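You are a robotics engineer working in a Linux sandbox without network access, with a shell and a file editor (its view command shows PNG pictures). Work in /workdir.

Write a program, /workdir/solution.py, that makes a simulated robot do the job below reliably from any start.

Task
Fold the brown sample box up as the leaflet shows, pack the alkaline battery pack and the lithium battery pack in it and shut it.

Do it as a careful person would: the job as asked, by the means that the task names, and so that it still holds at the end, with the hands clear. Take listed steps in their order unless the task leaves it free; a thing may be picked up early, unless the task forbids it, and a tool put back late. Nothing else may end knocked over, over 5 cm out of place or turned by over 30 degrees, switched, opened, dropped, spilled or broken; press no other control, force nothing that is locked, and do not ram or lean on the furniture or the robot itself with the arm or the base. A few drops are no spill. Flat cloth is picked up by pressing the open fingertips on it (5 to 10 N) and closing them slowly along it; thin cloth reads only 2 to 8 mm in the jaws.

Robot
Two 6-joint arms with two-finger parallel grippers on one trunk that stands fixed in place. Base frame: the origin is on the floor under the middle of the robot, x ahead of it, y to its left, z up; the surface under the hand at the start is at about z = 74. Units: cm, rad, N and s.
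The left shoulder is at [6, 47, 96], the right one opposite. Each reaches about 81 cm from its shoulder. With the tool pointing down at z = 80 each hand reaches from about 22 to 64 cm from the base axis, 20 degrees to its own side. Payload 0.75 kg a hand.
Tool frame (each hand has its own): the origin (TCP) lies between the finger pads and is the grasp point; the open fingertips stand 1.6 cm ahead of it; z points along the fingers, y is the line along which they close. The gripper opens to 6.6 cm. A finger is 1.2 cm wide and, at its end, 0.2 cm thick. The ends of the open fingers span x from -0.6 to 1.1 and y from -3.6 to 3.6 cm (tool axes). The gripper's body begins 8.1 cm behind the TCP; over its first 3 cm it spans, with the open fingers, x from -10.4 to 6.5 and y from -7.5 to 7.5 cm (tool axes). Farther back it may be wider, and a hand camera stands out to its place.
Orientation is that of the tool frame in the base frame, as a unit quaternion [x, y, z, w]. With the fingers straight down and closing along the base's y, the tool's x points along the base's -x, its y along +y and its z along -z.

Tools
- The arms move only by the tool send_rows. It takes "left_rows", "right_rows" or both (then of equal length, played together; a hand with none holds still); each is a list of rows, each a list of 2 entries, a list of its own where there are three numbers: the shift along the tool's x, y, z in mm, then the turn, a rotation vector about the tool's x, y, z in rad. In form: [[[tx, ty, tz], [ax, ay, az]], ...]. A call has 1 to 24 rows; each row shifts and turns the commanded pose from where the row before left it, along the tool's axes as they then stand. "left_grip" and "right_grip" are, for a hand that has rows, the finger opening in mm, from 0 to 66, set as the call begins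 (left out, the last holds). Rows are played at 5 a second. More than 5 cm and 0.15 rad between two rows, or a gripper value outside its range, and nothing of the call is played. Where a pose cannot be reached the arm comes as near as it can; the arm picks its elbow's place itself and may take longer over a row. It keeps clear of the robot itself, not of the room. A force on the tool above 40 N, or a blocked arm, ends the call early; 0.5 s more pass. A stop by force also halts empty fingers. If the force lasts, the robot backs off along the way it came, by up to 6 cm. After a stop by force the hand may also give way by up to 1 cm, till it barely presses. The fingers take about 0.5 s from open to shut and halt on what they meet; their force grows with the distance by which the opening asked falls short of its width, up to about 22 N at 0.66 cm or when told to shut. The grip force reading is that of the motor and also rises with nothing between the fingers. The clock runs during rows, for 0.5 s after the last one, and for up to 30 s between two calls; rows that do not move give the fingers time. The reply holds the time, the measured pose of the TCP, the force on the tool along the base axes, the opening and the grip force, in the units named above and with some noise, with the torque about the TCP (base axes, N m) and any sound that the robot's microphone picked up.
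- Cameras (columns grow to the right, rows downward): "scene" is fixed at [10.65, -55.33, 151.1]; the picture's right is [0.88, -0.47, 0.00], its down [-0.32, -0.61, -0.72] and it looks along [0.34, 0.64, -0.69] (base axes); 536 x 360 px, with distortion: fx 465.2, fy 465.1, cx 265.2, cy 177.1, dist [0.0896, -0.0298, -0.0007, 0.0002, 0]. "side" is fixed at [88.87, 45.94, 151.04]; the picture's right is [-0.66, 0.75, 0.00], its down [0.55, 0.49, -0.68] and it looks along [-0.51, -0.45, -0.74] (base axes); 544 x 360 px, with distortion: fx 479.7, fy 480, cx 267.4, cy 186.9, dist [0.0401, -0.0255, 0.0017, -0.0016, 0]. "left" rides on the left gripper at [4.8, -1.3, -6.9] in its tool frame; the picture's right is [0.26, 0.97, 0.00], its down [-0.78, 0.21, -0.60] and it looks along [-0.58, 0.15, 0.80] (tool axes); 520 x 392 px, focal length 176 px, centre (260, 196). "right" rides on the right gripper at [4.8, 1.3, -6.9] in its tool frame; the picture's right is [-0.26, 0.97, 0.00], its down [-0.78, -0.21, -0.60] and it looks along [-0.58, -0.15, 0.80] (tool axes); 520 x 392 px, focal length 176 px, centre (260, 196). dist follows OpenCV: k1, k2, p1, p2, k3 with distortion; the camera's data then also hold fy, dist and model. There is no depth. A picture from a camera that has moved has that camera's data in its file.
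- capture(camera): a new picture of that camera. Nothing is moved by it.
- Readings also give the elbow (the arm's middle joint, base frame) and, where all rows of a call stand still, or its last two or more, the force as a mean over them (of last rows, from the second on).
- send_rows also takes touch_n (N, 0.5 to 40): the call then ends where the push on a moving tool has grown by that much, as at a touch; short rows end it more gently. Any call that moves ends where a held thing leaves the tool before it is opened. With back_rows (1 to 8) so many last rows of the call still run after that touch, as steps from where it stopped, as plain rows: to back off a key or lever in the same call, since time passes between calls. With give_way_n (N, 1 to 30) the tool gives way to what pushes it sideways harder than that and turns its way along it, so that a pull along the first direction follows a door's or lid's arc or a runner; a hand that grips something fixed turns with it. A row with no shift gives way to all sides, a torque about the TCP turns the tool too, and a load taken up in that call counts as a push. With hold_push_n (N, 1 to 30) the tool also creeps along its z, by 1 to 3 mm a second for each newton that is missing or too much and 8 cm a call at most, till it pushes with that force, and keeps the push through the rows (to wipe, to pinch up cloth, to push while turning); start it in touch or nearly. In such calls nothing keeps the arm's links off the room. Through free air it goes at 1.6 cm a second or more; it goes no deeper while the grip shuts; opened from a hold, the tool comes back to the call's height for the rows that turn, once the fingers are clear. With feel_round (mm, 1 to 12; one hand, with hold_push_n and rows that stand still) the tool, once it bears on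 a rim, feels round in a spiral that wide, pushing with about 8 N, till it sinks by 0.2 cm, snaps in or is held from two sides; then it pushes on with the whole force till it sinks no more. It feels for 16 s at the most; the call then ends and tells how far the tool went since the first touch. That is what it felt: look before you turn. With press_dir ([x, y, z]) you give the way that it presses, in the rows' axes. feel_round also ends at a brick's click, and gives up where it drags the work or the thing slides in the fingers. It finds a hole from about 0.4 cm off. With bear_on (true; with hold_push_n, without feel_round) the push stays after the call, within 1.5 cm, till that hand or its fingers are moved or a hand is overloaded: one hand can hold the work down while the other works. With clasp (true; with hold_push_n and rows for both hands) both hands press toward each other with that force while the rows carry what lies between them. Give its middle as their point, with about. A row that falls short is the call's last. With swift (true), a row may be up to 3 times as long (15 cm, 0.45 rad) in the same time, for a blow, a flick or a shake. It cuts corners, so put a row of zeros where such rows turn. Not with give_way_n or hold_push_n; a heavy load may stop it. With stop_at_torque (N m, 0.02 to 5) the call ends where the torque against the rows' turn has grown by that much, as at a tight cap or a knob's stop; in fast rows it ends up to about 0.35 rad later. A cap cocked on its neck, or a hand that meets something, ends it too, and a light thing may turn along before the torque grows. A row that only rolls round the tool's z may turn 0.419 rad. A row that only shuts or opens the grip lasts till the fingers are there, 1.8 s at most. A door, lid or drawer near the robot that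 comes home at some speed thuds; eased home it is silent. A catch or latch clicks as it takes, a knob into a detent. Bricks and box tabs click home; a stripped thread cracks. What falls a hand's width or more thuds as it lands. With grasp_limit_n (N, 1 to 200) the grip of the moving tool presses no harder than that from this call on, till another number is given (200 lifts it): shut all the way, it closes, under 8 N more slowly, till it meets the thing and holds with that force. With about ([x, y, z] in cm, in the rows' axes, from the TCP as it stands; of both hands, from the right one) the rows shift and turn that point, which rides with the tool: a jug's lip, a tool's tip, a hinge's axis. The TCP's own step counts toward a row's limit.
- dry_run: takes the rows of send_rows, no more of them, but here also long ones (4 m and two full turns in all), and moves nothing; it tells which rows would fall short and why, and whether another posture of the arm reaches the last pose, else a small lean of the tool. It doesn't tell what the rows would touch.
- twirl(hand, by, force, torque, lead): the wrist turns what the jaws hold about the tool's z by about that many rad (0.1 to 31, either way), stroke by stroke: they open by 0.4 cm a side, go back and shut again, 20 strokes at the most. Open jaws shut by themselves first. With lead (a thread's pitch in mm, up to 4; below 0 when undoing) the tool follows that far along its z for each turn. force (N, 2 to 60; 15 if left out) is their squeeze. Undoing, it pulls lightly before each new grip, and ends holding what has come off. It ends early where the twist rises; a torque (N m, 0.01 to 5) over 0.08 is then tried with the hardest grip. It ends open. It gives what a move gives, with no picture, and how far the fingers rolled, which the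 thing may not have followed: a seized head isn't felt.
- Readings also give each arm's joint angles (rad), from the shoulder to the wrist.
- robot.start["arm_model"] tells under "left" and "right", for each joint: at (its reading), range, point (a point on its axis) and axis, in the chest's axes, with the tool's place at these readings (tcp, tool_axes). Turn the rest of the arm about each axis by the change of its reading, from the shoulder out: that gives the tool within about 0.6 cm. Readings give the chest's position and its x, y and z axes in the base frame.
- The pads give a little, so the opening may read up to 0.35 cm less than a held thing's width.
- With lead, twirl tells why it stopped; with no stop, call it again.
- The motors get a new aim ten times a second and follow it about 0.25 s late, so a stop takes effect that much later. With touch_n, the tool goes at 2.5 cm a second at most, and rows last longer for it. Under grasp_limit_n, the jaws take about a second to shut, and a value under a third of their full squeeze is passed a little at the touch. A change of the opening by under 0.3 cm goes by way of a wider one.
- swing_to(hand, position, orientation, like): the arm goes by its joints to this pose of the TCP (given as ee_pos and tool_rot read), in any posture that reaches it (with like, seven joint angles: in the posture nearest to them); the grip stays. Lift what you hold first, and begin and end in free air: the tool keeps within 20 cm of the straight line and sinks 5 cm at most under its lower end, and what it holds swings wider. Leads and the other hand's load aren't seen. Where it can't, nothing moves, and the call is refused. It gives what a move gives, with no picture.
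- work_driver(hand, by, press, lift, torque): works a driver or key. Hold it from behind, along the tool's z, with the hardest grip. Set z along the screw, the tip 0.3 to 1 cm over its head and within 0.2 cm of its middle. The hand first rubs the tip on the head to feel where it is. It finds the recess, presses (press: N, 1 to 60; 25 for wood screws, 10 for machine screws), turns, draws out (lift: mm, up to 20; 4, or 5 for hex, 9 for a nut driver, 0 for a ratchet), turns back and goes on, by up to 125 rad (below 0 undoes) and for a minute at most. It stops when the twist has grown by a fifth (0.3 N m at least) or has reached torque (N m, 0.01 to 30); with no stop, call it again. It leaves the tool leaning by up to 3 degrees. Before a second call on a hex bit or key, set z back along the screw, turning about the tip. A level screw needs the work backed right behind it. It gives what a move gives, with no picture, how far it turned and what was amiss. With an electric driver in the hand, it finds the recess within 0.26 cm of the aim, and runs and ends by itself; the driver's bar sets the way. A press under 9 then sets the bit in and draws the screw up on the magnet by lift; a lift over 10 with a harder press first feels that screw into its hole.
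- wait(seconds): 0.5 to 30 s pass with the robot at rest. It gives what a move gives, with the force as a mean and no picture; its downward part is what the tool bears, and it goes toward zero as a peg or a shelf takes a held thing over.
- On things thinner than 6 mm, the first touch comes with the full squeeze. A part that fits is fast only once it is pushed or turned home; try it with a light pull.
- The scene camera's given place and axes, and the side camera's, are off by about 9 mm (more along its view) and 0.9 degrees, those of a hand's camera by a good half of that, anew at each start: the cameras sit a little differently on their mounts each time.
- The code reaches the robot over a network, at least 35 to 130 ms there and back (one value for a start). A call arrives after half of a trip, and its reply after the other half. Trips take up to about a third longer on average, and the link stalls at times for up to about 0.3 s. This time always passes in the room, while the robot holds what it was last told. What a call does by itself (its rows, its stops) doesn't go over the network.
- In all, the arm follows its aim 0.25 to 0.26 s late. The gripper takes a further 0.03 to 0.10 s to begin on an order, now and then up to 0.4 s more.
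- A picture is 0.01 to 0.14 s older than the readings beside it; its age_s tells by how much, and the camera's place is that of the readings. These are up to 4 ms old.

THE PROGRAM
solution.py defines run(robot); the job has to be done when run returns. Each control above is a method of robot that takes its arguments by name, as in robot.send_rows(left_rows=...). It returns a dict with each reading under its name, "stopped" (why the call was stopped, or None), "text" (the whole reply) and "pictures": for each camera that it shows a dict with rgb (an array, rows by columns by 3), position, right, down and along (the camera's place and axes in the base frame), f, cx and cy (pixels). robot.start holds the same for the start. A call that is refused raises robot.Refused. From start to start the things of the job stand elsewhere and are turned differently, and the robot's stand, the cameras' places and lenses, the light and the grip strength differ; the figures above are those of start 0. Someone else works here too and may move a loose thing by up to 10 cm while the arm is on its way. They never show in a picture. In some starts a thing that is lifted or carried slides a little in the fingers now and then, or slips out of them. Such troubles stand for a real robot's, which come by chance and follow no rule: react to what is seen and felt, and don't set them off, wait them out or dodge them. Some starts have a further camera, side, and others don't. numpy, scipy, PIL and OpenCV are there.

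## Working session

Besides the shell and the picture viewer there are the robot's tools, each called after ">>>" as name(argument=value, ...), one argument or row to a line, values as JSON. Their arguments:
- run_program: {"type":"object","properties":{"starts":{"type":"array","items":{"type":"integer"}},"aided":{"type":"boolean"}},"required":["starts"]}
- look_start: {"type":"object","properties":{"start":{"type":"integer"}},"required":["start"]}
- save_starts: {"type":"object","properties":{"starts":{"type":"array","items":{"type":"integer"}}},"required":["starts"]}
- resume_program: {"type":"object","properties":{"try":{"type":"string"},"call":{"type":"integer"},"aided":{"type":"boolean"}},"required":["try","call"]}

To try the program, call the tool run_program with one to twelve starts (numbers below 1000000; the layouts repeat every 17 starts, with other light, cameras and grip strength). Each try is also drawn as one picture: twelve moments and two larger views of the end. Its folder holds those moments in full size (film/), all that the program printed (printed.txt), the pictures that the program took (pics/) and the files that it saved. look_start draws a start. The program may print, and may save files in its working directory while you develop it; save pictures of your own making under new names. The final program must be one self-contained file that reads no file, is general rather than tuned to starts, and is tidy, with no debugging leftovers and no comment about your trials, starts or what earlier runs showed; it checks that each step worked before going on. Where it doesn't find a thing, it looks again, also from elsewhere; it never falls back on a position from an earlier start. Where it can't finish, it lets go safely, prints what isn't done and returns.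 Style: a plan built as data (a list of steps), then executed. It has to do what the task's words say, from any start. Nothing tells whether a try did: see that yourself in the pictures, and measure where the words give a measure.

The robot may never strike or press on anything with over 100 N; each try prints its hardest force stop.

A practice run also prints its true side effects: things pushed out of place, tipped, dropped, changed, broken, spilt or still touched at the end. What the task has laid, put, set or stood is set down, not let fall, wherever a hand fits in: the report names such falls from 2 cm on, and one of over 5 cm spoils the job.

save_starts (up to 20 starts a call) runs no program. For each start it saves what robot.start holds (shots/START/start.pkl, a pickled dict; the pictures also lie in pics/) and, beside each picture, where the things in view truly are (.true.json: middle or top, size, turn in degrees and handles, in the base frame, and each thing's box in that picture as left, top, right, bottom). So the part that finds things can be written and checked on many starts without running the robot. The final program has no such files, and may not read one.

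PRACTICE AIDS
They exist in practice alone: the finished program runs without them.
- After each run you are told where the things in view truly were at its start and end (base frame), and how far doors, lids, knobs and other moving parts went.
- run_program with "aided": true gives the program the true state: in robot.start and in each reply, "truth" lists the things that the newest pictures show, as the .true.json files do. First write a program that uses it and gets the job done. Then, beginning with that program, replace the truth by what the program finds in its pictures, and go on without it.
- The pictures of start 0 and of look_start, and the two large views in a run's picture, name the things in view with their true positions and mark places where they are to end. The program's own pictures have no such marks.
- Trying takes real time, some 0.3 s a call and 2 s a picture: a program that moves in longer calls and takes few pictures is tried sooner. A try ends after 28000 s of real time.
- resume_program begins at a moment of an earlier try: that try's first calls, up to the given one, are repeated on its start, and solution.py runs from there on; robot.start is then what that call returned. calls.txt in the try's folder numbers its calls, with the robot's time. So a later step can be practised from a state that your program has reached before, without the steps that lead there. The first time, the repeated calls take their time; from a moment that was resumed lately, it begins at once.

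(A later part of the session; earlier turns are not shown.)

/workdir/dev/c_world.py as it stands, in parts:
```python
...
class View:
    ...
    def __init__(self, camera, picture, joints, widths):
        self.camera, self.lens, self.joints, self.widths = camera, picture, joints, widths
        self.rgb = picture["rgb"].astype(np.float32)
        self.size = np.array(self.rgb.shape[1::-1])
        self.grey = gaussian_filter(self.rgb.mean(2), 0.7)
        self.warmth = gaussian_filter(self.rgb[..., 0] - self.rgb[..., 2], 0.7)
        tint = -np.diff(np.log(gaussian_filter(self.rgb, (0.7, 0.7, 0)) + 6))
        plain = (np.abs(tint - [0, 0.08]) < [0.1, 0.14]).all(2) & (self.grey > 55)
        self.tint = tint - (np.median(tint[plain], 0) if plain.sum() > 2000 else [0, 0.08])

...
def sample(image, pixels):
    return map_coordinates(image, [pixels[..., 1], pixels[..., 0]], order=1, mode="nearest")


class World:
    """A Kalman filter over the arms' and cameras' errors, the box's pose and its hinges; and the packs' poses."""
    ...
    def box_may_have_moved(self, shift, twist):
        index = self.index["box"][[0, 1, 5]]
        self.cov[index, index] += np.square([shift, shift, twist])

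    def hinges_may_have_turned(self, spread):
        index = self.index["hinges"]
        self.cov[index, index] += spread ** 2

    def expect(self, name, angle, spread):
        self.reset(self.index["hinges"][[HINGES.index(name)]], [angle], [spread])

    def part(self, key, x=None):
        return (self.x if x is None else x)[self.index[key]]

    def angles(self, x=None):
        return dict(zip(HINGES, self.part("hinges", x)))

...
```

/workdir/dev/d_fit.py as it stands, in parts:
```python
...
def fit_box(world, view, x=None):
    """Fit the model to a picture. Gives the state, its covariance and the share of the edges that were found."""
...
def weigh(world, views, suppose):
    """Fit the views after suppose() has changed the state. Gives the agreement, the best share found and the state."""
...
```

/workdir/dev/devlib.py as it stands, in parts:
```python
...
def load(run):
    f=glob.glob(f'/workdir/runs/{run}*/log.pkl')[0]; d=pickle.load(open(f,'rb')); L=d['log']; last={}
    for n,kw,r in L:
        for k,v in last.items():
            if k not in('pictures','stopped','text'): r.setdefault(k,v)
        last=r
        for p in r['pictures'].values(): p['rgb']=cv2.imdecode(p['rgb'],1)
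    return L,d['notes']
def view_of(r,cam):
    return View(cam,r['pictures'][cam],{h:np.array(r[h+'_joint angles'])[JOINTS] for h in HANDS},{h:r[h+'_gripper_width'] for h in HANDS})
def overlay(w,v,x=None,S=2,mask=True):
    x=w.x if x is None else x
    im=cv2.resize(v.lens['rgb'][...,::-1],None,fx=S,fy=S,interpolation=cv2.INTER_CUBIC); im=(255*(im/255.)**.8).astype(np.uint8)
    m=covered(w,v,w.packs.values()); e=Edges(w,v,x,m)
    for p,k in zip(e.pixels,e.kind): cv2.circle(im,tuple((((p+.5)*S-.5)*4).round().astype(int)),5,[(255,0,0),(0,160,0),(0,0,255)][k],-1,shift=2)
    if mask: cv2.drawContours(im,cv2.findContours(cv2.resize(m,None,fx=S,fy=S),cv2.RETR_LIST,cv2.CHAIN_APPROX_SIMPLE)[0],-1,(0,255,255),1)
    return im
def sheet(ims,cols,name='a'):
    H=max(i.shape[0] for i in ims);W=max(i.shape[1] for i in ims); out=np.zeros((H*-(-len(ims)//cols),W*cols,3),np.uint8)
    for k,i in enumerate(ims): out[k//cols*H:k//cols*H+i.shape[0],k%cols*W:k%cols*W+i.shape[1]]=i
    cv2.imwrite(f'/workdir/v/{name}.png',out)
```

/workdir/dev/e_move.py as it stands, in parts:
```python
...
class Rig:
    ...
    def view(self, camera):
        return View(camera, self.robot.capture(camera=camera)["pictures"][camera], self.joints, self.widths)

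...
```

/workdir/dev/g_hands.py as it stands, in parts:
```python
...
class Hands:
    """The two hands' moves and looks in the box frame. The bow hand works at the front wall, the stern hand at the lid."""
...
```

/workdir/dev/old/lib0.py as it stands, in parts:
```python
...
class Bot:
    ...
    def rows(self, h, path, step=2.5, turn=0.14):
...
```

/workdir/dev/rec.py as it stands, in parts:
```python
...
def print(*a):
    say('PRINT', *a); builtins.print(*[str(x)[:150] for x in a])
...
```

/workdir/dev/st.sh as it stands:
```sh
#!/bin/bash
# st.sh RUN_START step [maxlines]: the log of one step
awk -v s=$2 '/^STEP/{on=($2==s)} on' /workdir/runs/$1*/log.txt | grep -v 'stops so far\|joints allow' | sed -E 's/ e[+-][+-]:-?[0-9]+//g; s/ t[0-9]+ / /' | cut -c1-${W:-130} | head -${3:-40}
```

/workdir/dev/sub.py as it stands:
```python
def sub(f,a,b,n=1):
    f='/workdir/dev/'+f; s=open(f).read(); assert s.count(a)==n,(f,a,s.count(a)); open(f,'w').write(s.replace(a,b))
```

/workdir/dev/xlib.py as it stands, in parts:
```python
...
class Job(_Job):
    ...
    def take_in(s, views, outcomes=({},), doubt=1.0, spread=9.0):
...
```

```bash
cd /workdir/dev; for k in 12 13 16 17 20 24 25; do W=200 ./st.sh 052_start27 $k 60 | sed -E 's/ s[+-]:(8[5-9]|9[0-2])//g; s/ F -?[0-9]+ -?[0-9]+ (-?[0-9]+) / Fz\1 /; s/ 3[67]\.[0-9] [-0-9.]+ -?1[78][0-9] \|/ |/' | cut -c1-120 | (if [ $k = 16 ]; then tail -n +7; else cat; fi); done; grep -c BAD ../runs/052*/log.txt
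```

```text
STEP 12 lift the front wall off the table attempt 0 #230 |
   look 0.7 0.0 0.1 err[] #235 |
  l -0.0 -8.8 0.7 e 0.1 0.2 -0.2 Fz25 #236 |
   look 0.7 0.2 -0.0 err[] #239 |
  r 8.2 -1.7 8.0 e 0.0 0.0 0.1 Fz1 #242 37.3 3.1 178 tilt42 | F:42
   check 0.7 0.2 0.1 err[e++:9] #251 | F:10
STEP 12 lift the front wall off the table attempt 1 #251 | F:10
   look 0.7 0.1 0.4 err[e++:9] #256 | F:10
  l 0.0 -8.9 0.7 e -0.1 0.1 -0.2 Fz23 #257 37.3 0.9 178 tilt2 |
   look 0.7 0.1 -0.1 err[F:8] #260 37.3 0.9 178 tilt2 |
  r 8.1 -2.1 8.3 e 0.0 -0.2 0.1 Fz-0 #263 37.4 3.2 178 tilt46 | F:46
   check 0.7 0.2 0.2 err[w+:4] #272 | F:10
   BAD e++
STEP 12 lift the front wall off the table attempt 2 #272 | F:10
   look 0.8 0.1 0.5 err[w+:4] #277 | F:10
  l 0.0 -8.8 0.7 e -0.1 0.2 -0.1 Fz23 #278 37.3 0.9 178 tilt1 |
   look 0.7 0.0 0.1 err[F:8 w+:4] #281 37.3 0.9 178 tilt1 |
  r 8.1 -2.5 8.6 e 0.2 -0.2 0.2 Fz-0 #284 37.3 3.4 178 tilt49 | F:49
   check 0.7 0.2 0.6 err[I:-4 w+:5] #293 | F:10
STEP 12 lift the front wall off the table attempt 3 #293 | F:10
   look 0.8 0.0 0.7 err[I:-4 w+:5] #298 | F:10
  l 0.0 -8.8 0.7 e 0.1 0.1 -0.2 Fz24 #299 37.3 0.8 178 tilt1 |
   look 0.7 0.1 0.4 err[F:9 I:-4 w+:5] #302 37.3 0.8 178 tilt1 |
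  r 8.2 -3.0 8.9 e 0.0 -0.4 0.1 Fz0 #305 37.3 3.7 179 tilt53 | F:53
   check 0.8 0.2 -0.2 err[I:-5 w+:6] #314 | F:11
STEP 13 fold the front wall up attempt 0 #314 | F:11
   look 0.8 0.2 -0.3 err[I:-5 w+:5] #317 | F:11
  r 0.0 4.0 0.6 e -0.0 -0.1 -0.1 Fz19 #318 | F:11
   look 0.6 0.3 -0.3 err[I:-5 w+:5] #321 | F:11
  l -0.0 -13.1 1.3 e -0.0 0.5 0.1 Fz3 #323 | F:12
  l 0.0 -5.3 7.5 e -0.2 0.1 0.1 Fz2 #324 | F:87 T:7 I:5
  l 0.0 -13.9 8.6 e -0.2 -0.2 -0.2 Fz-6 #326 | F:46
   check 0.9 0.2 -0.8 err[T:5 w+:5] #329 | F:46
  l 0.0 -6.6 1.9 e 0.3 0.1 -0.9 Fz4 #373 | F:90 T:98 I:44
  !! 381 heard: click, click
   check 0.8 0.1 0.5 err[] #391 38.0 1.9 177 | F:89 T:80 I:99
   look 0.8 0.2 0.6 err[] #394 38.0 1.9 177 | F:89 T:80 I:99
  l 0.0 -7.0 4.1 e 0.0 0.0 0.0 Fz24 #395 38.0 1.9 177 | F:89 T:89 I:90
   check 0.7 -1.3 0.5 err[T:-7 I:7] #402 38.0 1.9 177 | F:89 T:91 I:88
STEP 17 lift the lid off the table attempt 0 #402 38.0 1.9 177 | F:89 T:91 I:88
   look 0.6 -1.2 0.3 err[T:-7 I:7] #405 38.1 2.0 177 | F:89 T:91 I:88
  r -0.0 8.9 0.7 e -0.1 -0.1 -0.1 Fz20 #406 38.1 2.0 177 | F:89 T:91 I:88
   look 0.6 -1.2 -1.0 err[T:-7 I:7] #409 38.1 2.0 178 | F:89 T:91 I:88
  l 8.1 0.6 7.0 e -0.1 -0.1 0.3 Fz5 #412 38.1 0.7 178 tilt32 | F:89 T:87 I:92 B:17 L:15
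   check 0.7 0.1 -0.3 err[] #421 38.2 2.1 178 | F:89 T:86 I:93 B:4
STEP 17 lift the lid off the table attempt 1 #421 38.2 2.1 178 | F:89 T:86 I:93 B:4
   look 0.7 0.3 -0.2 err[] #426 38.2 2.1 178 | F:89 T:86 I:93 B:4
  r 0.0 8.8 0.7 e -0.0 0.0 -0.1 Fz24 #427 38.2 2.1 178 tilt4 | F:89 T:86 I:93 B:4
   look 0.6 0.0 0.0 err[] #430 38.2 2.1 178 tilt4 | F:89 T:86 I:93 B:4
  l 8.2 1.0 7.4 e -0.1 -0.1 -0.0 Fz-1 #433 38.1 0.5 178 tilt38 | F:89 T:78 I:101 B:38
   check 0.7 0.2 -0.2 err[T:6 I:-7] #442 38.2 2.1 178 | F:89 T:78 I:100 B:9
STEP 20 fold the far wing in attempt 0 #476 40.3 2.5 178 | F:89 T:78 I:100 B:36 P:-7 w+:87
  l 3.0 2.0 0.5 e 0.3 -0.3 -0.1 Fz9 #477 | F:89 T:78 I:100 B:36 P:-7 w+:87
   look 0.8 0.4 0.0 err[I:-7] #480 | F:89 T:78 I:100 B:36 P:-7 w+:87
  r -6.5 13.7 13.8 e 0.4 -0.0 -0.3 Fz-3 #484 | F:89 T:78 I:100 B:56 L:7 P:-8 w+:87 w-:138
  r -6.3 14.0 13.6 e 0.3 0.5 -0.6 Fz-3 #485 | F:89 T:78 I:100 B:58 P:-32 w+:87 w-:145
  r -6.2 14.2 13.5 e 0.1 1.0 -0.8 Fz-5 #486 | F:89 T:78 I:100 B:58 L:-3 P:-45 w+:87 w-:149
  r -7.8 18.7 10.2 e -0.0 0.5 -0.5 Fz-7 #488 | F:89 T:78 I:100 B:38 L:-8 P:-22 w+:87 w-:90
   check 0.9 0.3 -0.8 err[I:-7 w-:-5] #495 | F:89 T:78 I:100 B:37 P:-22 w+:87 w-:88
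STEP 24 shut the lid and tuck its flap in attempt 0 #570 | F:89 T:78 I:100 B:27 P:67 w+:87 w-:88
   look 0.7 0.1 -0.4 err[I:-6] #573 | F:89 T:78 I:100 B:27 P:67 w+:87 w-:88
  l 0.0 -7.2 4.4 e -0.1 -0.2 -0.2 Fz22 #574 | F:89 T:78 I:100 B:27 P:67 w+:87 w-:88
  r 0.0 0.9 13.3 e 0.2 0.0 -0.3 Fz4 #579 | F:89 T:78 I:100 B:91 L:37 P:67 w+:87 w-:88
  r 0.0 -0.2 12.2 e 0.3 0.1 -0.5 Fz4 #580 | F:90 T:78 I:100 B:91 L:46 P:67 w+:87 w-:88
  r 0.0 -1.2 11.1 e 0.3 0.1 -0.5 Fz5 #581 | F:90 T:78 I:100 B:91 L:55 P:67 w+:87 w-:88
  r 0.0 -2.0 9.8 e 0.4 0.1 -0.7 Fz5 #582 | F:90 T:78 I:100 B:91 L:64 P:67 w+:87 w-:88
  r 0.0 -2.7 8.4 e 0.3 0.2 -0.4 Fz9 #583 | F:89 T:78 I:100 B:91 L:71 P:66 w+:87 w-:88
   look 1.1 -0.4 0.8 err[I:-6 B:5 P:5] #587 | F:89 T:78 I:100 B:91 L:72 P:59 w+:87 w-:88
  l 0.0 -4.9 4.8 e -0.1 -0.4 -0.3 Fz6 #591 | F:89 T:79 I:100 B:85 L:90 P:88 w+:87 w-:88
  l 0.0 -6.6 5.6 e 0.1 -0.1 -0.2 Fz2 #592 | F:89 T:79 I:100 B:85 L:90 P:87 w+:87 w-:88
   check 0.7 0.0 -0.2 err[e++:-5] #604 | F:89 T:79 I:100 B:88 L:94 P:86 w+:87 w-:88
PRINT DONE #604 | F:89 T:79 I:100 B:88 L:94 P:86 w+:87 w-:88
2
```

```bash
cd /workdir/dev; cat devlib.py | head -60; cat d_fit.py | sed -n 1,215p
```

```text
import pickle, sys, glob, os, numpy as np, cv2
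np.set_printoptions(precision=2,suppress=True,linewidth=200)
D='/workdir/dev/'
def source(files): return ''.join(open(D+f).read() for f in files)
def parts(): return sorted(os.path.basename(f) for f in glob.glob(D+'[a-z]_*.py'))
exec(compile(source(parts()),'sol','exec'))
def load(run):
    f=glob.glob(f'/workdir/runs/{run}*/log.pkl')[0]; d=pickle.load(open(f,'rb')); L=d['log']; last={}
    for n,kw,r in L:
        for k,v in last.items():
            if k not in('pictures','stopped','text'): r.setdefault(k,v)
        last=r
        for p in r['pictures'].values(): p['rgb']=cv2.imdecode(p['rgb'],1)
    return L,d['notes']
def view_of(r,cam):
    return View(cam,r['pictures'][cam],{h:np.array(r[h+'_joint angles'])[JOINTS] for h in HANDS},{h:r[h+'_gripper_width'] for h in HANDS})
def overlay(w,v,x=None,S=2,mask=True):
    x=w.x if x is None else x
    im=cv2.resize(v.lens['rgb'][...,::-1],None,fx=S,fy=S,interpolation=cv2.INTER_CUBIC); im=(255*(im/255.)**.8).astype(np.uint8)
    m=covered(w,v,w.packs.values()); e=Edges(w,v,x,m)
    for p,k in zip(e.pixels,e.kind): cv2.circle(im,tuple((((p+.5)*S-.5)*4).round().astype(int)),5,[(255,0,0),(0,160,0),(0,0,255)][k],-1,shift=2)
    if mask: cv2.drawContours(im,cv2.findContours(cv2.resize(m,None,fx=S,fy=S),cv2.RETR_LIST,cv2.CHAIN_APPROX_SIMPLE)[0],-1,(0,255,255),1)
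    return im
def sheet(ims,cols,name='a'):
    H=max(i.shape[0] for i in ims);W=max(i.shape[1] for i in ims); out=np.zeros((H*-(-len(ims)//cols),W*cols,3),np.uint8)
    for k,i in enumerate(ims): out[k//cols*H:k//cols*H+i.shape[0],k%cols*W:k%cols*W+i.shape[1]]=i
    cv2.imwrite(f'/workdir/v/{name}.png',out)
# ---------------------------------------------------------------- seeing the box

GRID = 20


def flat_labels():
    """A map of the flat blank: which panel lies at each place, or -1."""
    labels = np.full((50 * GRID, 28 * GRID), -1, np.int32)
    for i, outline in [(i, PANELS[n][3]) for i, n in enumerate(NAMES)] + [(-1, slot) for slot in SLOTS]:
        corners = np.round(((np.array(outline) + [14, 18]) * GRID - 0.5) * 16).astype(np.int32)
        cv2.fillPoly(labels, [corners], i, shift=4)
    return labels


LABELS = flat_labels()


def label_at(points):
    cells = np.clip(np.nan_to_num((points[..., :2] + [14, 18]) * GRID), 0, [28 * GRID - 1, 50 * GRID - 1]).astype(int)
    return LABELS[cells[..., 1], cells[..., 0]]


def blank_edges():
    """Points along all panels' edges: place, tangent, outward way, panel, and the panel joined there or -1."""
    rows = []
    for i, name in enumerate(NAMES):
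        for outline in [PANELS[name][3]] + (SLOTS if name == "floor" else []):
            corners = np.c_[np.array(outline, float), np.zeros(len(outline))]
            for a, b in zip(corners, np.roll(corners, -1, 0)):
                count = int(np.linalg.norm(b - a) / 0.4)
                for share in (np.arange(count) + 0.5) / max(count, 1) if count > 1 else ():
                    point, tangent = a + share * (b - a), unit(b - a)
                    out = np.cross(tangent, EZ)
                    out = -out if label_at(point + 0.1 * out) == i else out
                    rows.append((point, tangent, out, i, label_at(point + 0.1 * out)))
    return [np.array(column) for column in zip(*rows)]


EDGE_POINTS, EDGE_TANGENTS, EDGE_OUT, EDGE_PANEL, EDGE_JOINED = blank_edges()
CARRIED_BY = np.array([[hinge in lineage(name) for hinge in HINGES] for name in NAMES])


def first_hit(poses, eye, points):
    """For rays from the eye through points: the first panel hit (or -1), and how far along (1 at the point)."""
    panel, share = np.full(len(points), -1), np.full(len(points), np.inf)
    for i, name in enumerate(NAMES):
        back = inverse(poses[name])
        origin, rays = apply(back, eye), (points - eye) @ back[:3, :3].T
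        face = CARD if origin[2] > CARD / 2 else 0
        t = (face - origin[2]) / np.where(np.abs(rays[:, 2]) < 1e-9, 1e-9, rays[:, 2])
        hit = (t > 0) & (t < share) & (label_at(origin + t[:, None] * rays) == i)
        panel[hit], share[hit] = i, t[hit]
    return panel, share


def gripper_hulls(width):
    """Convex pieces that cover a gripper, in its tool frame: two fingers, the body and its bracket."""
    def slab(xs, ys, z):
        return [(x, y, z) for x in xs for y in ys]
    fingers = [slab((-0.15, 0.9), (s * width / 2, s * (width / 2 + 0.2)), TIP_Z)
               + slab((-2.3, 2.1), (s * width / 2, s * (width / 2 + 2.8)), -4.0)
               + slab((-2.3, 2.1), (s * width / 2, s * (width / 2 + 2.8)), -8.1) for s in (1, -1)]
    body = slab((-4, 4), (-7.5, 7.5), -8.1) + slab((-4, 4), (-7.5, 7.5), -11) + slab((-4, 4), (-3, 3), -22)
    bracket = slab((-10.4, -4), (-2.5, 2.5), -7.5) + slab((-10.4, -4), (-2.5, 2.5), -13)
    return [np.array(piece) for piece in fingers + [body, bracket]]


def covered(world, view, packs=(), margin=4):
    """The part of a picture that the grippers, the forearms and these packs may cover."""
    mask = np.zeros(view.grey.shape, np.uint8)
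    to_camera = inverse(world.camera(view))
    pieces = [apply(to_camera @ pack, PACK_CORNERS) for pack in packs]
    cube = np.array([(x, y, z) for x in (-1, 1) for y in (-1, 1) for z in (-1, 1)])
    for hand in HANDS:
        hulls = gripper_hulls(view.widths[hand])
        if hand == view.camera:
            pieces += [apply(inverse(world.mount(hand)), hull) for hull in hulls[:2]]
        else:
            tool = to_camera @ world.tool(hand, view.joints[hand])
            joints = apply(to_camera, world.chains[hand].links(view.joints[hand])[1])
            pieces += [apply(tool, hull) for hull in hulls]
            pieces += [np.vstack([joints[a] + 3.5 * cube, joints[b] + 3.5 * cube]) for a, b in ((1, 2), (2, 4))]
    for piece in pieces:
        dense = np.concatenate([(piece[:, None] * t + piece * (1 - t)).reshape(-1, 3) for t in (0, 0.15, 0.3, 0.5)])
        dense = dense[dense[:, 2] > 1]
        if len(dense):
            cv2.fillConvexPoly(mask, cv2.convexHull(np.clip(view.pixels(dense), -3000, 3000).round().astype(np.int32)), 1)
    return cv2.dilate(mask, np.ones((2 * margin + 1,) * 2))


class Edges:
    """The box's edges that a view should show in a given state."""

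    def __init__(self, world, view, x, mask):
        self.view, self.mask = view, mask
        self.to_camera = inverse(world.camera(view, x)) @ world.box(x)
        self.poses = poses = panel_poses(world.angles(x))
        eye = inverse(self.to_camera)[:3, 3]
        stack = np.array([poses[name] for name in NAMES])
        height = ((eye - stack[:, :3, 3]) * stack[:, :3, 2]).sum(1) - CARD / 2
        keep = EDGE_JOINED < EDGE_PANEL
        panel, joined = EDGE_PANEL[keep], EDGE_JOINED[keep]
        rots = stack[panel, :3, :3]
        flat = EDGE_POINTS[keep] + CARD * (height[panel] > 0)[:, None] * EZ
        points, tangents, out = (np.einsum("nij,nj->ni", rots, v) for v in (flat, EDGE_TANGENTS[keep], EDGE_OUT[keep]))
        points += stack[panel, :3, 3]
        pixels, normals = edge_normals(view, self.to_camera, points, tangents, out)
        distance = np.linalg.norm(points - eye, axis=1)
        depth = apply(self.to_camera, points)[:, 2]
        across = np.cross(tangents, (points - eye) / distance[:, None])
        across *= np.sign((across * out).sum(1))[:, None] / (np.linalg.norm(across, axis=1)[:, None] + 1e-9)
        beyond, beyond_at = first_hit(poses, eye, points + 0.2 * across)
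        front_at = first_hit(poses, eye, points - 0.05 * across)[1]
        seen = (depth > 3) & view.inside(pixels) & (sample(mask, pixels) == 0)
        seen &= (np.minimum(front_at, beyond_at) > 1 - 0.6 / distance)
        bend = (rots[:, :, 2] * stack[joined, :3, 2]).sum(1)
        crease = (joined >= 0) & (bend > cosd(12)) & (height[panel] > 0)
        kind = np.where(crease, CREASE, np.where(beyond < 0, OUTLINE, SEAM))
        lengths = np.linalg.norm(view.pixels(apply(self.to_camera, points + 0.4 * tangents)) - pixels, axis=1)
        self.points, self.pixels, self.normals, self.panel, self.kind, self.depth, self.lengths = (
            a[seen] for a in (points, pixels, normals, panel, kind, depth, lengths))

    def strength(self, offsets):
        """How well the picture shows each edge at these offsets along its normal; 1 is barely."""
        view, normals = self.view, self.normals[:, None]
        line = self.pixels[:, None] + normals * offsets[:, None]
        step = np.abs(sample(view.grey, line - normals) - sample(view.grey, line + normals))
        brown = sample(view.warmth, line - 2.5 * normals) > 0.33 * (sample(view.grey, line - 2.5 * normals) + 10)
        outline = (sample(view.warmth, line - normals) - sample(view.warmth, line + normals)) * brown
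        wide = np.clip(0.3 * view.lens["f"] / self.depth, 1.5, 6)[:, None, None] * normals
        valley = np.minimum(sample(view.grey, line - wide), sample(view.grey, line + wide)) - sample(view.grey, line)
        kind = self.kind[:, None]
        strength = np.where(kind == OUTLINE, outline / 9, np.where(kind == CREASE, valley / 3, step / 5))
        return strength * view.inside(line) * (sample(self.mask, line) == 0)

    def jacobian(self, world, x):
        """How each edge moves along its normal with the state."""
        view, jac = self.view, np.zeros((len(self.points), len(x)))
        in_camera = apply(self.to_camera, self.points)
        pull = np.stack([((view.pixels(in_camera + 1e-3 * e) - self.pixels) * self.normals).sum(1) / 1e-3
                         for e in np.eye(3)], 1) @ self.to_camera[:3, :3]
        wrench = np.c_[pull, np.cross(self.points, pull)]
        keys = ["box", "jitter", view.camera] + [(view.camera, k) for k in ("offsets", "sag") if view.camera in HANDS]
        back = inverse(self.to_camera)
        for i in np.concatenate([world.index[key] for key in keys]):
            y = x + 1e-5 * (np.arange(len(x)) == i)
            moved = back @ inverse(world.camera(view, y)) @ world.box(y)
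            jac[:, i] = wrench @ np.r_[moved[:3, 3], moved[2, 1], moved[0, 2], moved[1, 0]] / 1e-5
        for k, name in enumerate(HINGES):
            t = self.poses[name]
            axis = t[:3, :3] @ PANELS[name][2]
            twist = np.r_[np.cross(apply(t, hinge_point(name)), axis), axis] * np.pi / 180
            jac[:, world.index["hinges"][k]] = wrench @ twist * CARRIED_BY[self.panel, k]
        return jac


OUTLINE, CREASE, SEAM = range(3)


def fit_box(world, view, x=None):
    """Fit the model to a picture. Gives the state, its covariance and the share of the edges that were found."""
    world.reset(world.index["jitter"], 0, world.spreads["jitter"])
    mask = covered(world, view, world.packs.values())
    x = world.x.copy() if x is None else x
    cov, share = world.cov, 0.0
    for limit in (30, 24, 16, 10, 6, 4, 3, 2.5):
        edges = Edges(world, view, x, mask)
        if len(edges.points) < 25:
            return x, cov, 0.0
        jac = edges.jacobian(world, x)
        doubt = np.sqrt(np.einsum("ni,ij,nj->n", jac, world.cov, jac))
        reach = np.clip(2.5 * doubt, 2.5, limit)
        offsets = np.arange(-limit, limit + 0.01, 0.25)
        strength = np.minimum(edges.strength(offsets), np.inf if limit < 8 else 4)
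        strength = strength * (np.abs(offsets) <= reach[:, None]) * (1 - 0.4 * (offsets / reach[:, None]) ** 2 * (limit > 4))
        miss = -offsets[strength.argmax(1)]
        found = (strength.max(1) > 1) & (np.abs(miss) < reach - 0.2) & ((edges.kind == OUTLINE) | (reach < 8))
        spread = np.hypot(1.2, 0.15 * view.lens["f"] / edges.depth) * np.where(edges.kind == OUTLINE, 1, 1.5)
        residuals = miss
        for _ in range(3):
            weights = found / spread ** 2 / (1 + (residuals / np.maximum(reach / 4, 0.8)) ** 2)
            new, cov = world.step(x, jac, miss, weights)
            residuals = miss + jac @ (new - x)
        x = new
        sure = edges.kind == OUTLINE
        share = (found & (np.abs(residuals) < 1.5))[sure].sum() / max(sure.sum(), 20)
    return x, cov, share


def agreement(world, view, x):
    """The pixels that speak for a state, less those against: brown where it has card, edges where it has them."""
    mask = covered(world, view, world.packs.values())
    edges = Edges(world, view, x, mask)
    back = inverse(edges.to_camera)
    pixels = np.stack(np.meshgrid(*[np.arange(2, size, 4) for size in view.size]), -1).reshape(-1, 2)
    pixels = pixels[(sample(mask, pixels) == 0) & (sample(view.grey, pixels) > 25)]
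    on_card = first_hit(edges.poses, back[:3, 3], apply(back, view.rays(pixels)))[0] >= 0
    brown = sample(view.coloured("brown").astype(np.uint8), pixels[on_card]) > 0
    found = edges.strength(np.arange(-1.5, 1.6, 0.5)).max(1, initial=0) > 1
    return 16 * np.where(brown, 1, -1).sum() + (np.array([6, 2, 5])[edges.kind] * edges.lengths * np.where(found, 1, -1)).sum()


def weigh(world, views, suppose):
    """Fit the views after suppose() has changed the state. Gives the agreement, the best share found and the state."""
    kept = world.x.copy(), world.cov.copy()
    suppose()
    total, best = 0.0, 0.0
    for view in views:
        x, cov, share = fit_box(world, view)
        total, best = total + agreement(world, view, x), max(best, share)
        if share > 0.4:
            world.x, world.cov = x, cov
    state, (world.x, world.cov) = (world.x, world.cov), kept
    return total, best, state
```

```bash
cd /workdir/dev; cat > ov.py <<'E'
# ov.py RUN index: replay a take_in; overlays of the result
from devlib import *
L,N=load(sys.argv[1]); k=int(sys.argv[2]); n=N['see',k]
st=[v for kk,v in N.items() if kk[0]=='mark'][0]['start']; w=World(st); w.x,w.cov,w.packs=n['prior']
views=[view_of(L[c][2],cam) for c,cam in n['views']]; print(n['step'],n['views'],n['box'] and n['box']['centre'],w.part('box'))
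for o in n['outcomes']:
    def sup():
        w.box_may_have_moved(.4*n['doubt'],.02*n['doubt']); w.hinges_may_have_turned(n['doubt'])
        for h,a in o.items(): w.expect(h,a,n.get('spread',9))
    for m in range(1,len(views)+1):
        t,s,(x,c)=weigh(w,views[:m],sup); print(m,round(t),round(s,2),w.part('box',x)[[0,1]],[round(w.angles(x)[h]) for h in o],end=' | ')
    print()
sheet([overlay(w,v,n['x'],2) for v in views[:2]],2)
E
python3 ov.py 052_start27 172
```

```text
roll the inner wall over the ears till its tabs click [(171, 'left'), (172, 'right'), (168, 'left')] [38.0, 1.9, 74.1] [38.78  2.11  0.04 -0.   -0.    3.1 ]
1 18310 0.72 [38.64  0.55] [90, 90, 90, 88, 90] | 2 93023 0.72 [38.68  0.56] [90, 90, 90, 88, 90] | 3 129335 0.72 [38.68  0.56] [90, 90, 90, 88, 90] | 
1 18608 0.76 [38.69  0.55] [90, 84, 94, 87, 87] | 2 93300 0.76 [38.69  0.56] [89, 84, 94, 87, 87] | 3 130797 0.76 [38.69  0.56] [89, 84, 94, 87, 87] | 
1 18771 0.78 [38.7   0.55] [89, 78, 99, 87, 85] | 2 91520 0.78 [38.7   0.55] [89, 78, 99, 87, 85] | 3 129120 0.78 [38.7   0.55] [89, 78, 99, 87, 85] | 
```

View /workdir/v/a.png

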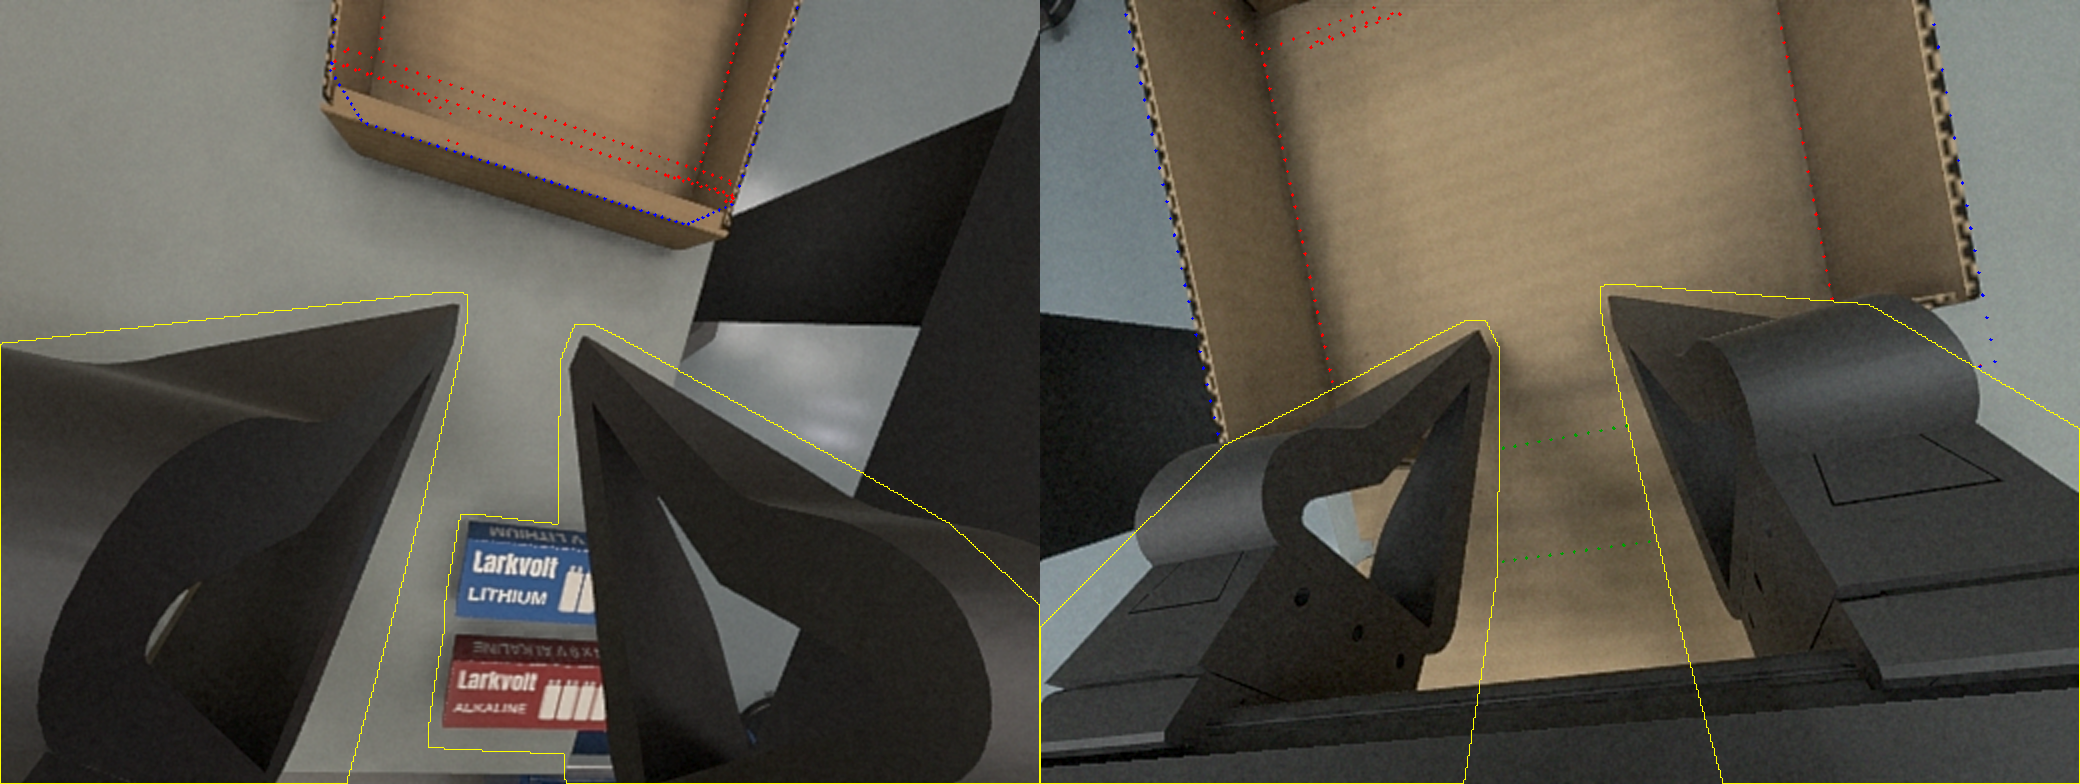

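```bash
cd /workdir/dev; python3 - <<'E'
from sub import *
sub('d_fit.py',"""        brown = sample(view.warmth, line - 2.5 * normals) > 0.33 * (sample(view.grey, line - 2.5 * normals) + 10)
        outline = (sample(view.warmth, line - normals) - sample(view.warmth, line + normals)) * brown
""","""        within, beyond = (sample(view.brownness, line + side * normals) for side in (-2.5, 2.5))
        outline = sample(view.warmth, line - normals) - sample(view.warmth, line + normals)
        outline *= (within > 0.33) & (beyond < 0.65 * within)
""")
sub('c_world.py',"        tint = -np.diff","        self.brownness = self.warmth / (self.grey + 10)\n        tint = -np.diff")
E
cat > ev.py <<'E'
# ev.py RUN [minindex]: redo every take_in from its logged prior; old and new errors against the truth
from devlib import *
run=sys.argv[1]; L,N=load(run); st=[v for kk,v in N.items() if kk[0]=='mark'][0]['start']; w=World(st); rows=[]
def sh(h): return {'front':'F','top':'T','inner':'I','back':'B','lid':'L','flap':'P'}[h] if isinstance(h,str) else h[0][0]+''.join('+' if k>0 else '-' for k in h[1:])
class R: world=w
for k,n in N.items():
    if k[0]!='see' or not n['box'] or n['box']['tilt'] or k[1]<int(sys.argv[2]): continue
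    w.x,w.cov,w.packs=n['prior'][0].copy(),n['prior'][1].copy(),n['prior'][2]; H=Hands(R)
    ok=H.take_in([view_of(L[c][2],cam) for c,cam in n['views']],n['outcomes'],n['doubt'],n.get('spread',9))
    T=n['truth']; e=[]
    for x in (n['x'],w.x):
        A=w.angles(x); d={h:A[h]-T[h] for h in T}
        for a,b in (('top','inner'),('back','lid')):
            if a in d and b in d: d[a]+=d.pop(b)
        h=max(d,key=lambda h:abs(d[h])); e.append((w.part('box',x)[:2]-n['box']['centre'][:2],sh(h),d[h]))
    rows.append((k[1],n['step'][:22],n['ok'],ok,e))
med=np.median([r[4][1][0] for r in rows],0); S=np.zeros((2,3))
for k,s,o1,o2,e in rows:
    D=[np.abs(a[0]-med).max() for a in e]; S+=[[D[i]**2,D[i]>.7,abs(e[i][2])>10] for i in (0,1)]
    if (max(D)>.7 and abs(D[0]-D[1])>.15) or D[1]>.9 or abs(abs(e[0][2])-abs(e[1][2]))>6 or o1!=o2: print(run[-2:],k,s,*['%s%s %s%.0f'%('' if o else 'UNSEEN',(a[0]-med).round(1),a[1],a[2]) for a,o in zip(e,(o1,o2))])
print(run,len(rows),'rms',np.sqrt(S[:,0]/len(rows)),'pos>.7',S[:,1],'hinge>10',S[:,2])
E
export OMP_NUM_THREADS=1; time (printf "052_start27 0\n050_start24 100\n050_start32 200\n050_start28 150\n050_start25 250\n050_start17 100\n" | xargs -P2 -L1 python3 ev.py)
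```

```text
27 172 roll the inner wall ov [-0.  -1.5] e++3 [ 0.  -0.1] s--3
27 175 lift the lid off the t [-0.1 -1.4] e++3 [-0.1 -1.4] e++3
27 179 lift the lid off the t [-0.2 -1.4] e++3 [-0.2 -1.4] e++3
27 322 pack the lithium batte [ 0.1 -0.8] s+-5 [ 0.1 -0. ] T-5
052_start27 45 rms [0.41 0.32] pos>.7 [4. 2.] hinge>10 [2. 2.]
24 346 roll the inner wall ov [-0.1 -0.8] T-32 [-0.1 -0.1] T-57
24 596 pack the alkaline batt [-0.3  1.2] T-10 [-0.1  0. ] e+-11
24 629 pack the alkaline batt [-0.3  1.2] F9 [-0.1  0. ] e+-12
24 662 pack the alkaline batt [-0.3  1.3] w+-22 [-0.1 -0.1] e+-11
24 695 pack the alkaline batt [-0.3  1.2] e+-8 [-0.1 -0.1] e+-11
050_start24 65 rms [0.35 0.11] pos>.7 [5. 0.] hinge>10 [3. 6.]
32 398 roll the inner wall ov [-0.1 -0.1] T-68 [-0.1 -0.1] e---7
32 463 fold the far wing in [0.2 0.4] e+-10 UNSEEN[0.4 0.3] e+-10
050_start32 54 rms [0.2  0.16] pos>.7 [0. 0.] hinge>10 [18. 17.]
28 334 roll the inner wall ov [-0.  -0.2] T-23 [ 0.  -0.2] s--4
28 337 roll the inner wall ov UNSEEN[-0.  -0.2] s--4 [ 0.  -0.1] e-+4
050_start28 50 rms [0.15 0.15] pos>.7 [0. 0.] hinge>10 [3. 2.]
25 386 roll the inner wall ov [-0.  -0.1] T-32 [-0.  -0.1] e---4
25 433 fold the near wing in [0.1 0.2] e---5 UNSEEN[ 0.4 -0. ] e---5
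050_start25 46 rms [0.13 0.14] pos>.7 [0. 0.] hinge>10 [3. 2.]
17 342 roll the inner wall ov [-0.  -0.9] T-30 [ 0.  -0.1] e---7
050_start17 53 rms [0.17 0.13] pos>.7 [1. 0.] hinge>10 [1. 0.]
real	5m17.473s
user	9m44.046s
sys	0m4.688s
```

```bash
cd /workdir/dev; python3 - <<'E'
from devlib import *
ims=[]
for run,k in (('050_start25',433),('050_start32',463)):
    L,N=load(run); n=N['see',k]; st=[v for kk,v in N.items() if kk[0]=='mark'][0]['start']; w=World(st); w.x,w.cov,w.packs=n['prior']
    v=view_of(L[k][2],n['views'][0][1]); ims.append(overlay(w,v,n['x'],1.5,False)); w.box_may_have_moved(.4,.02); w.hinges_may_have_turned(1); print(fit_box(w,v)[2])
sheet(ims,2)
E
```

```text
0.5477707006369427
0.4732142857142857
```

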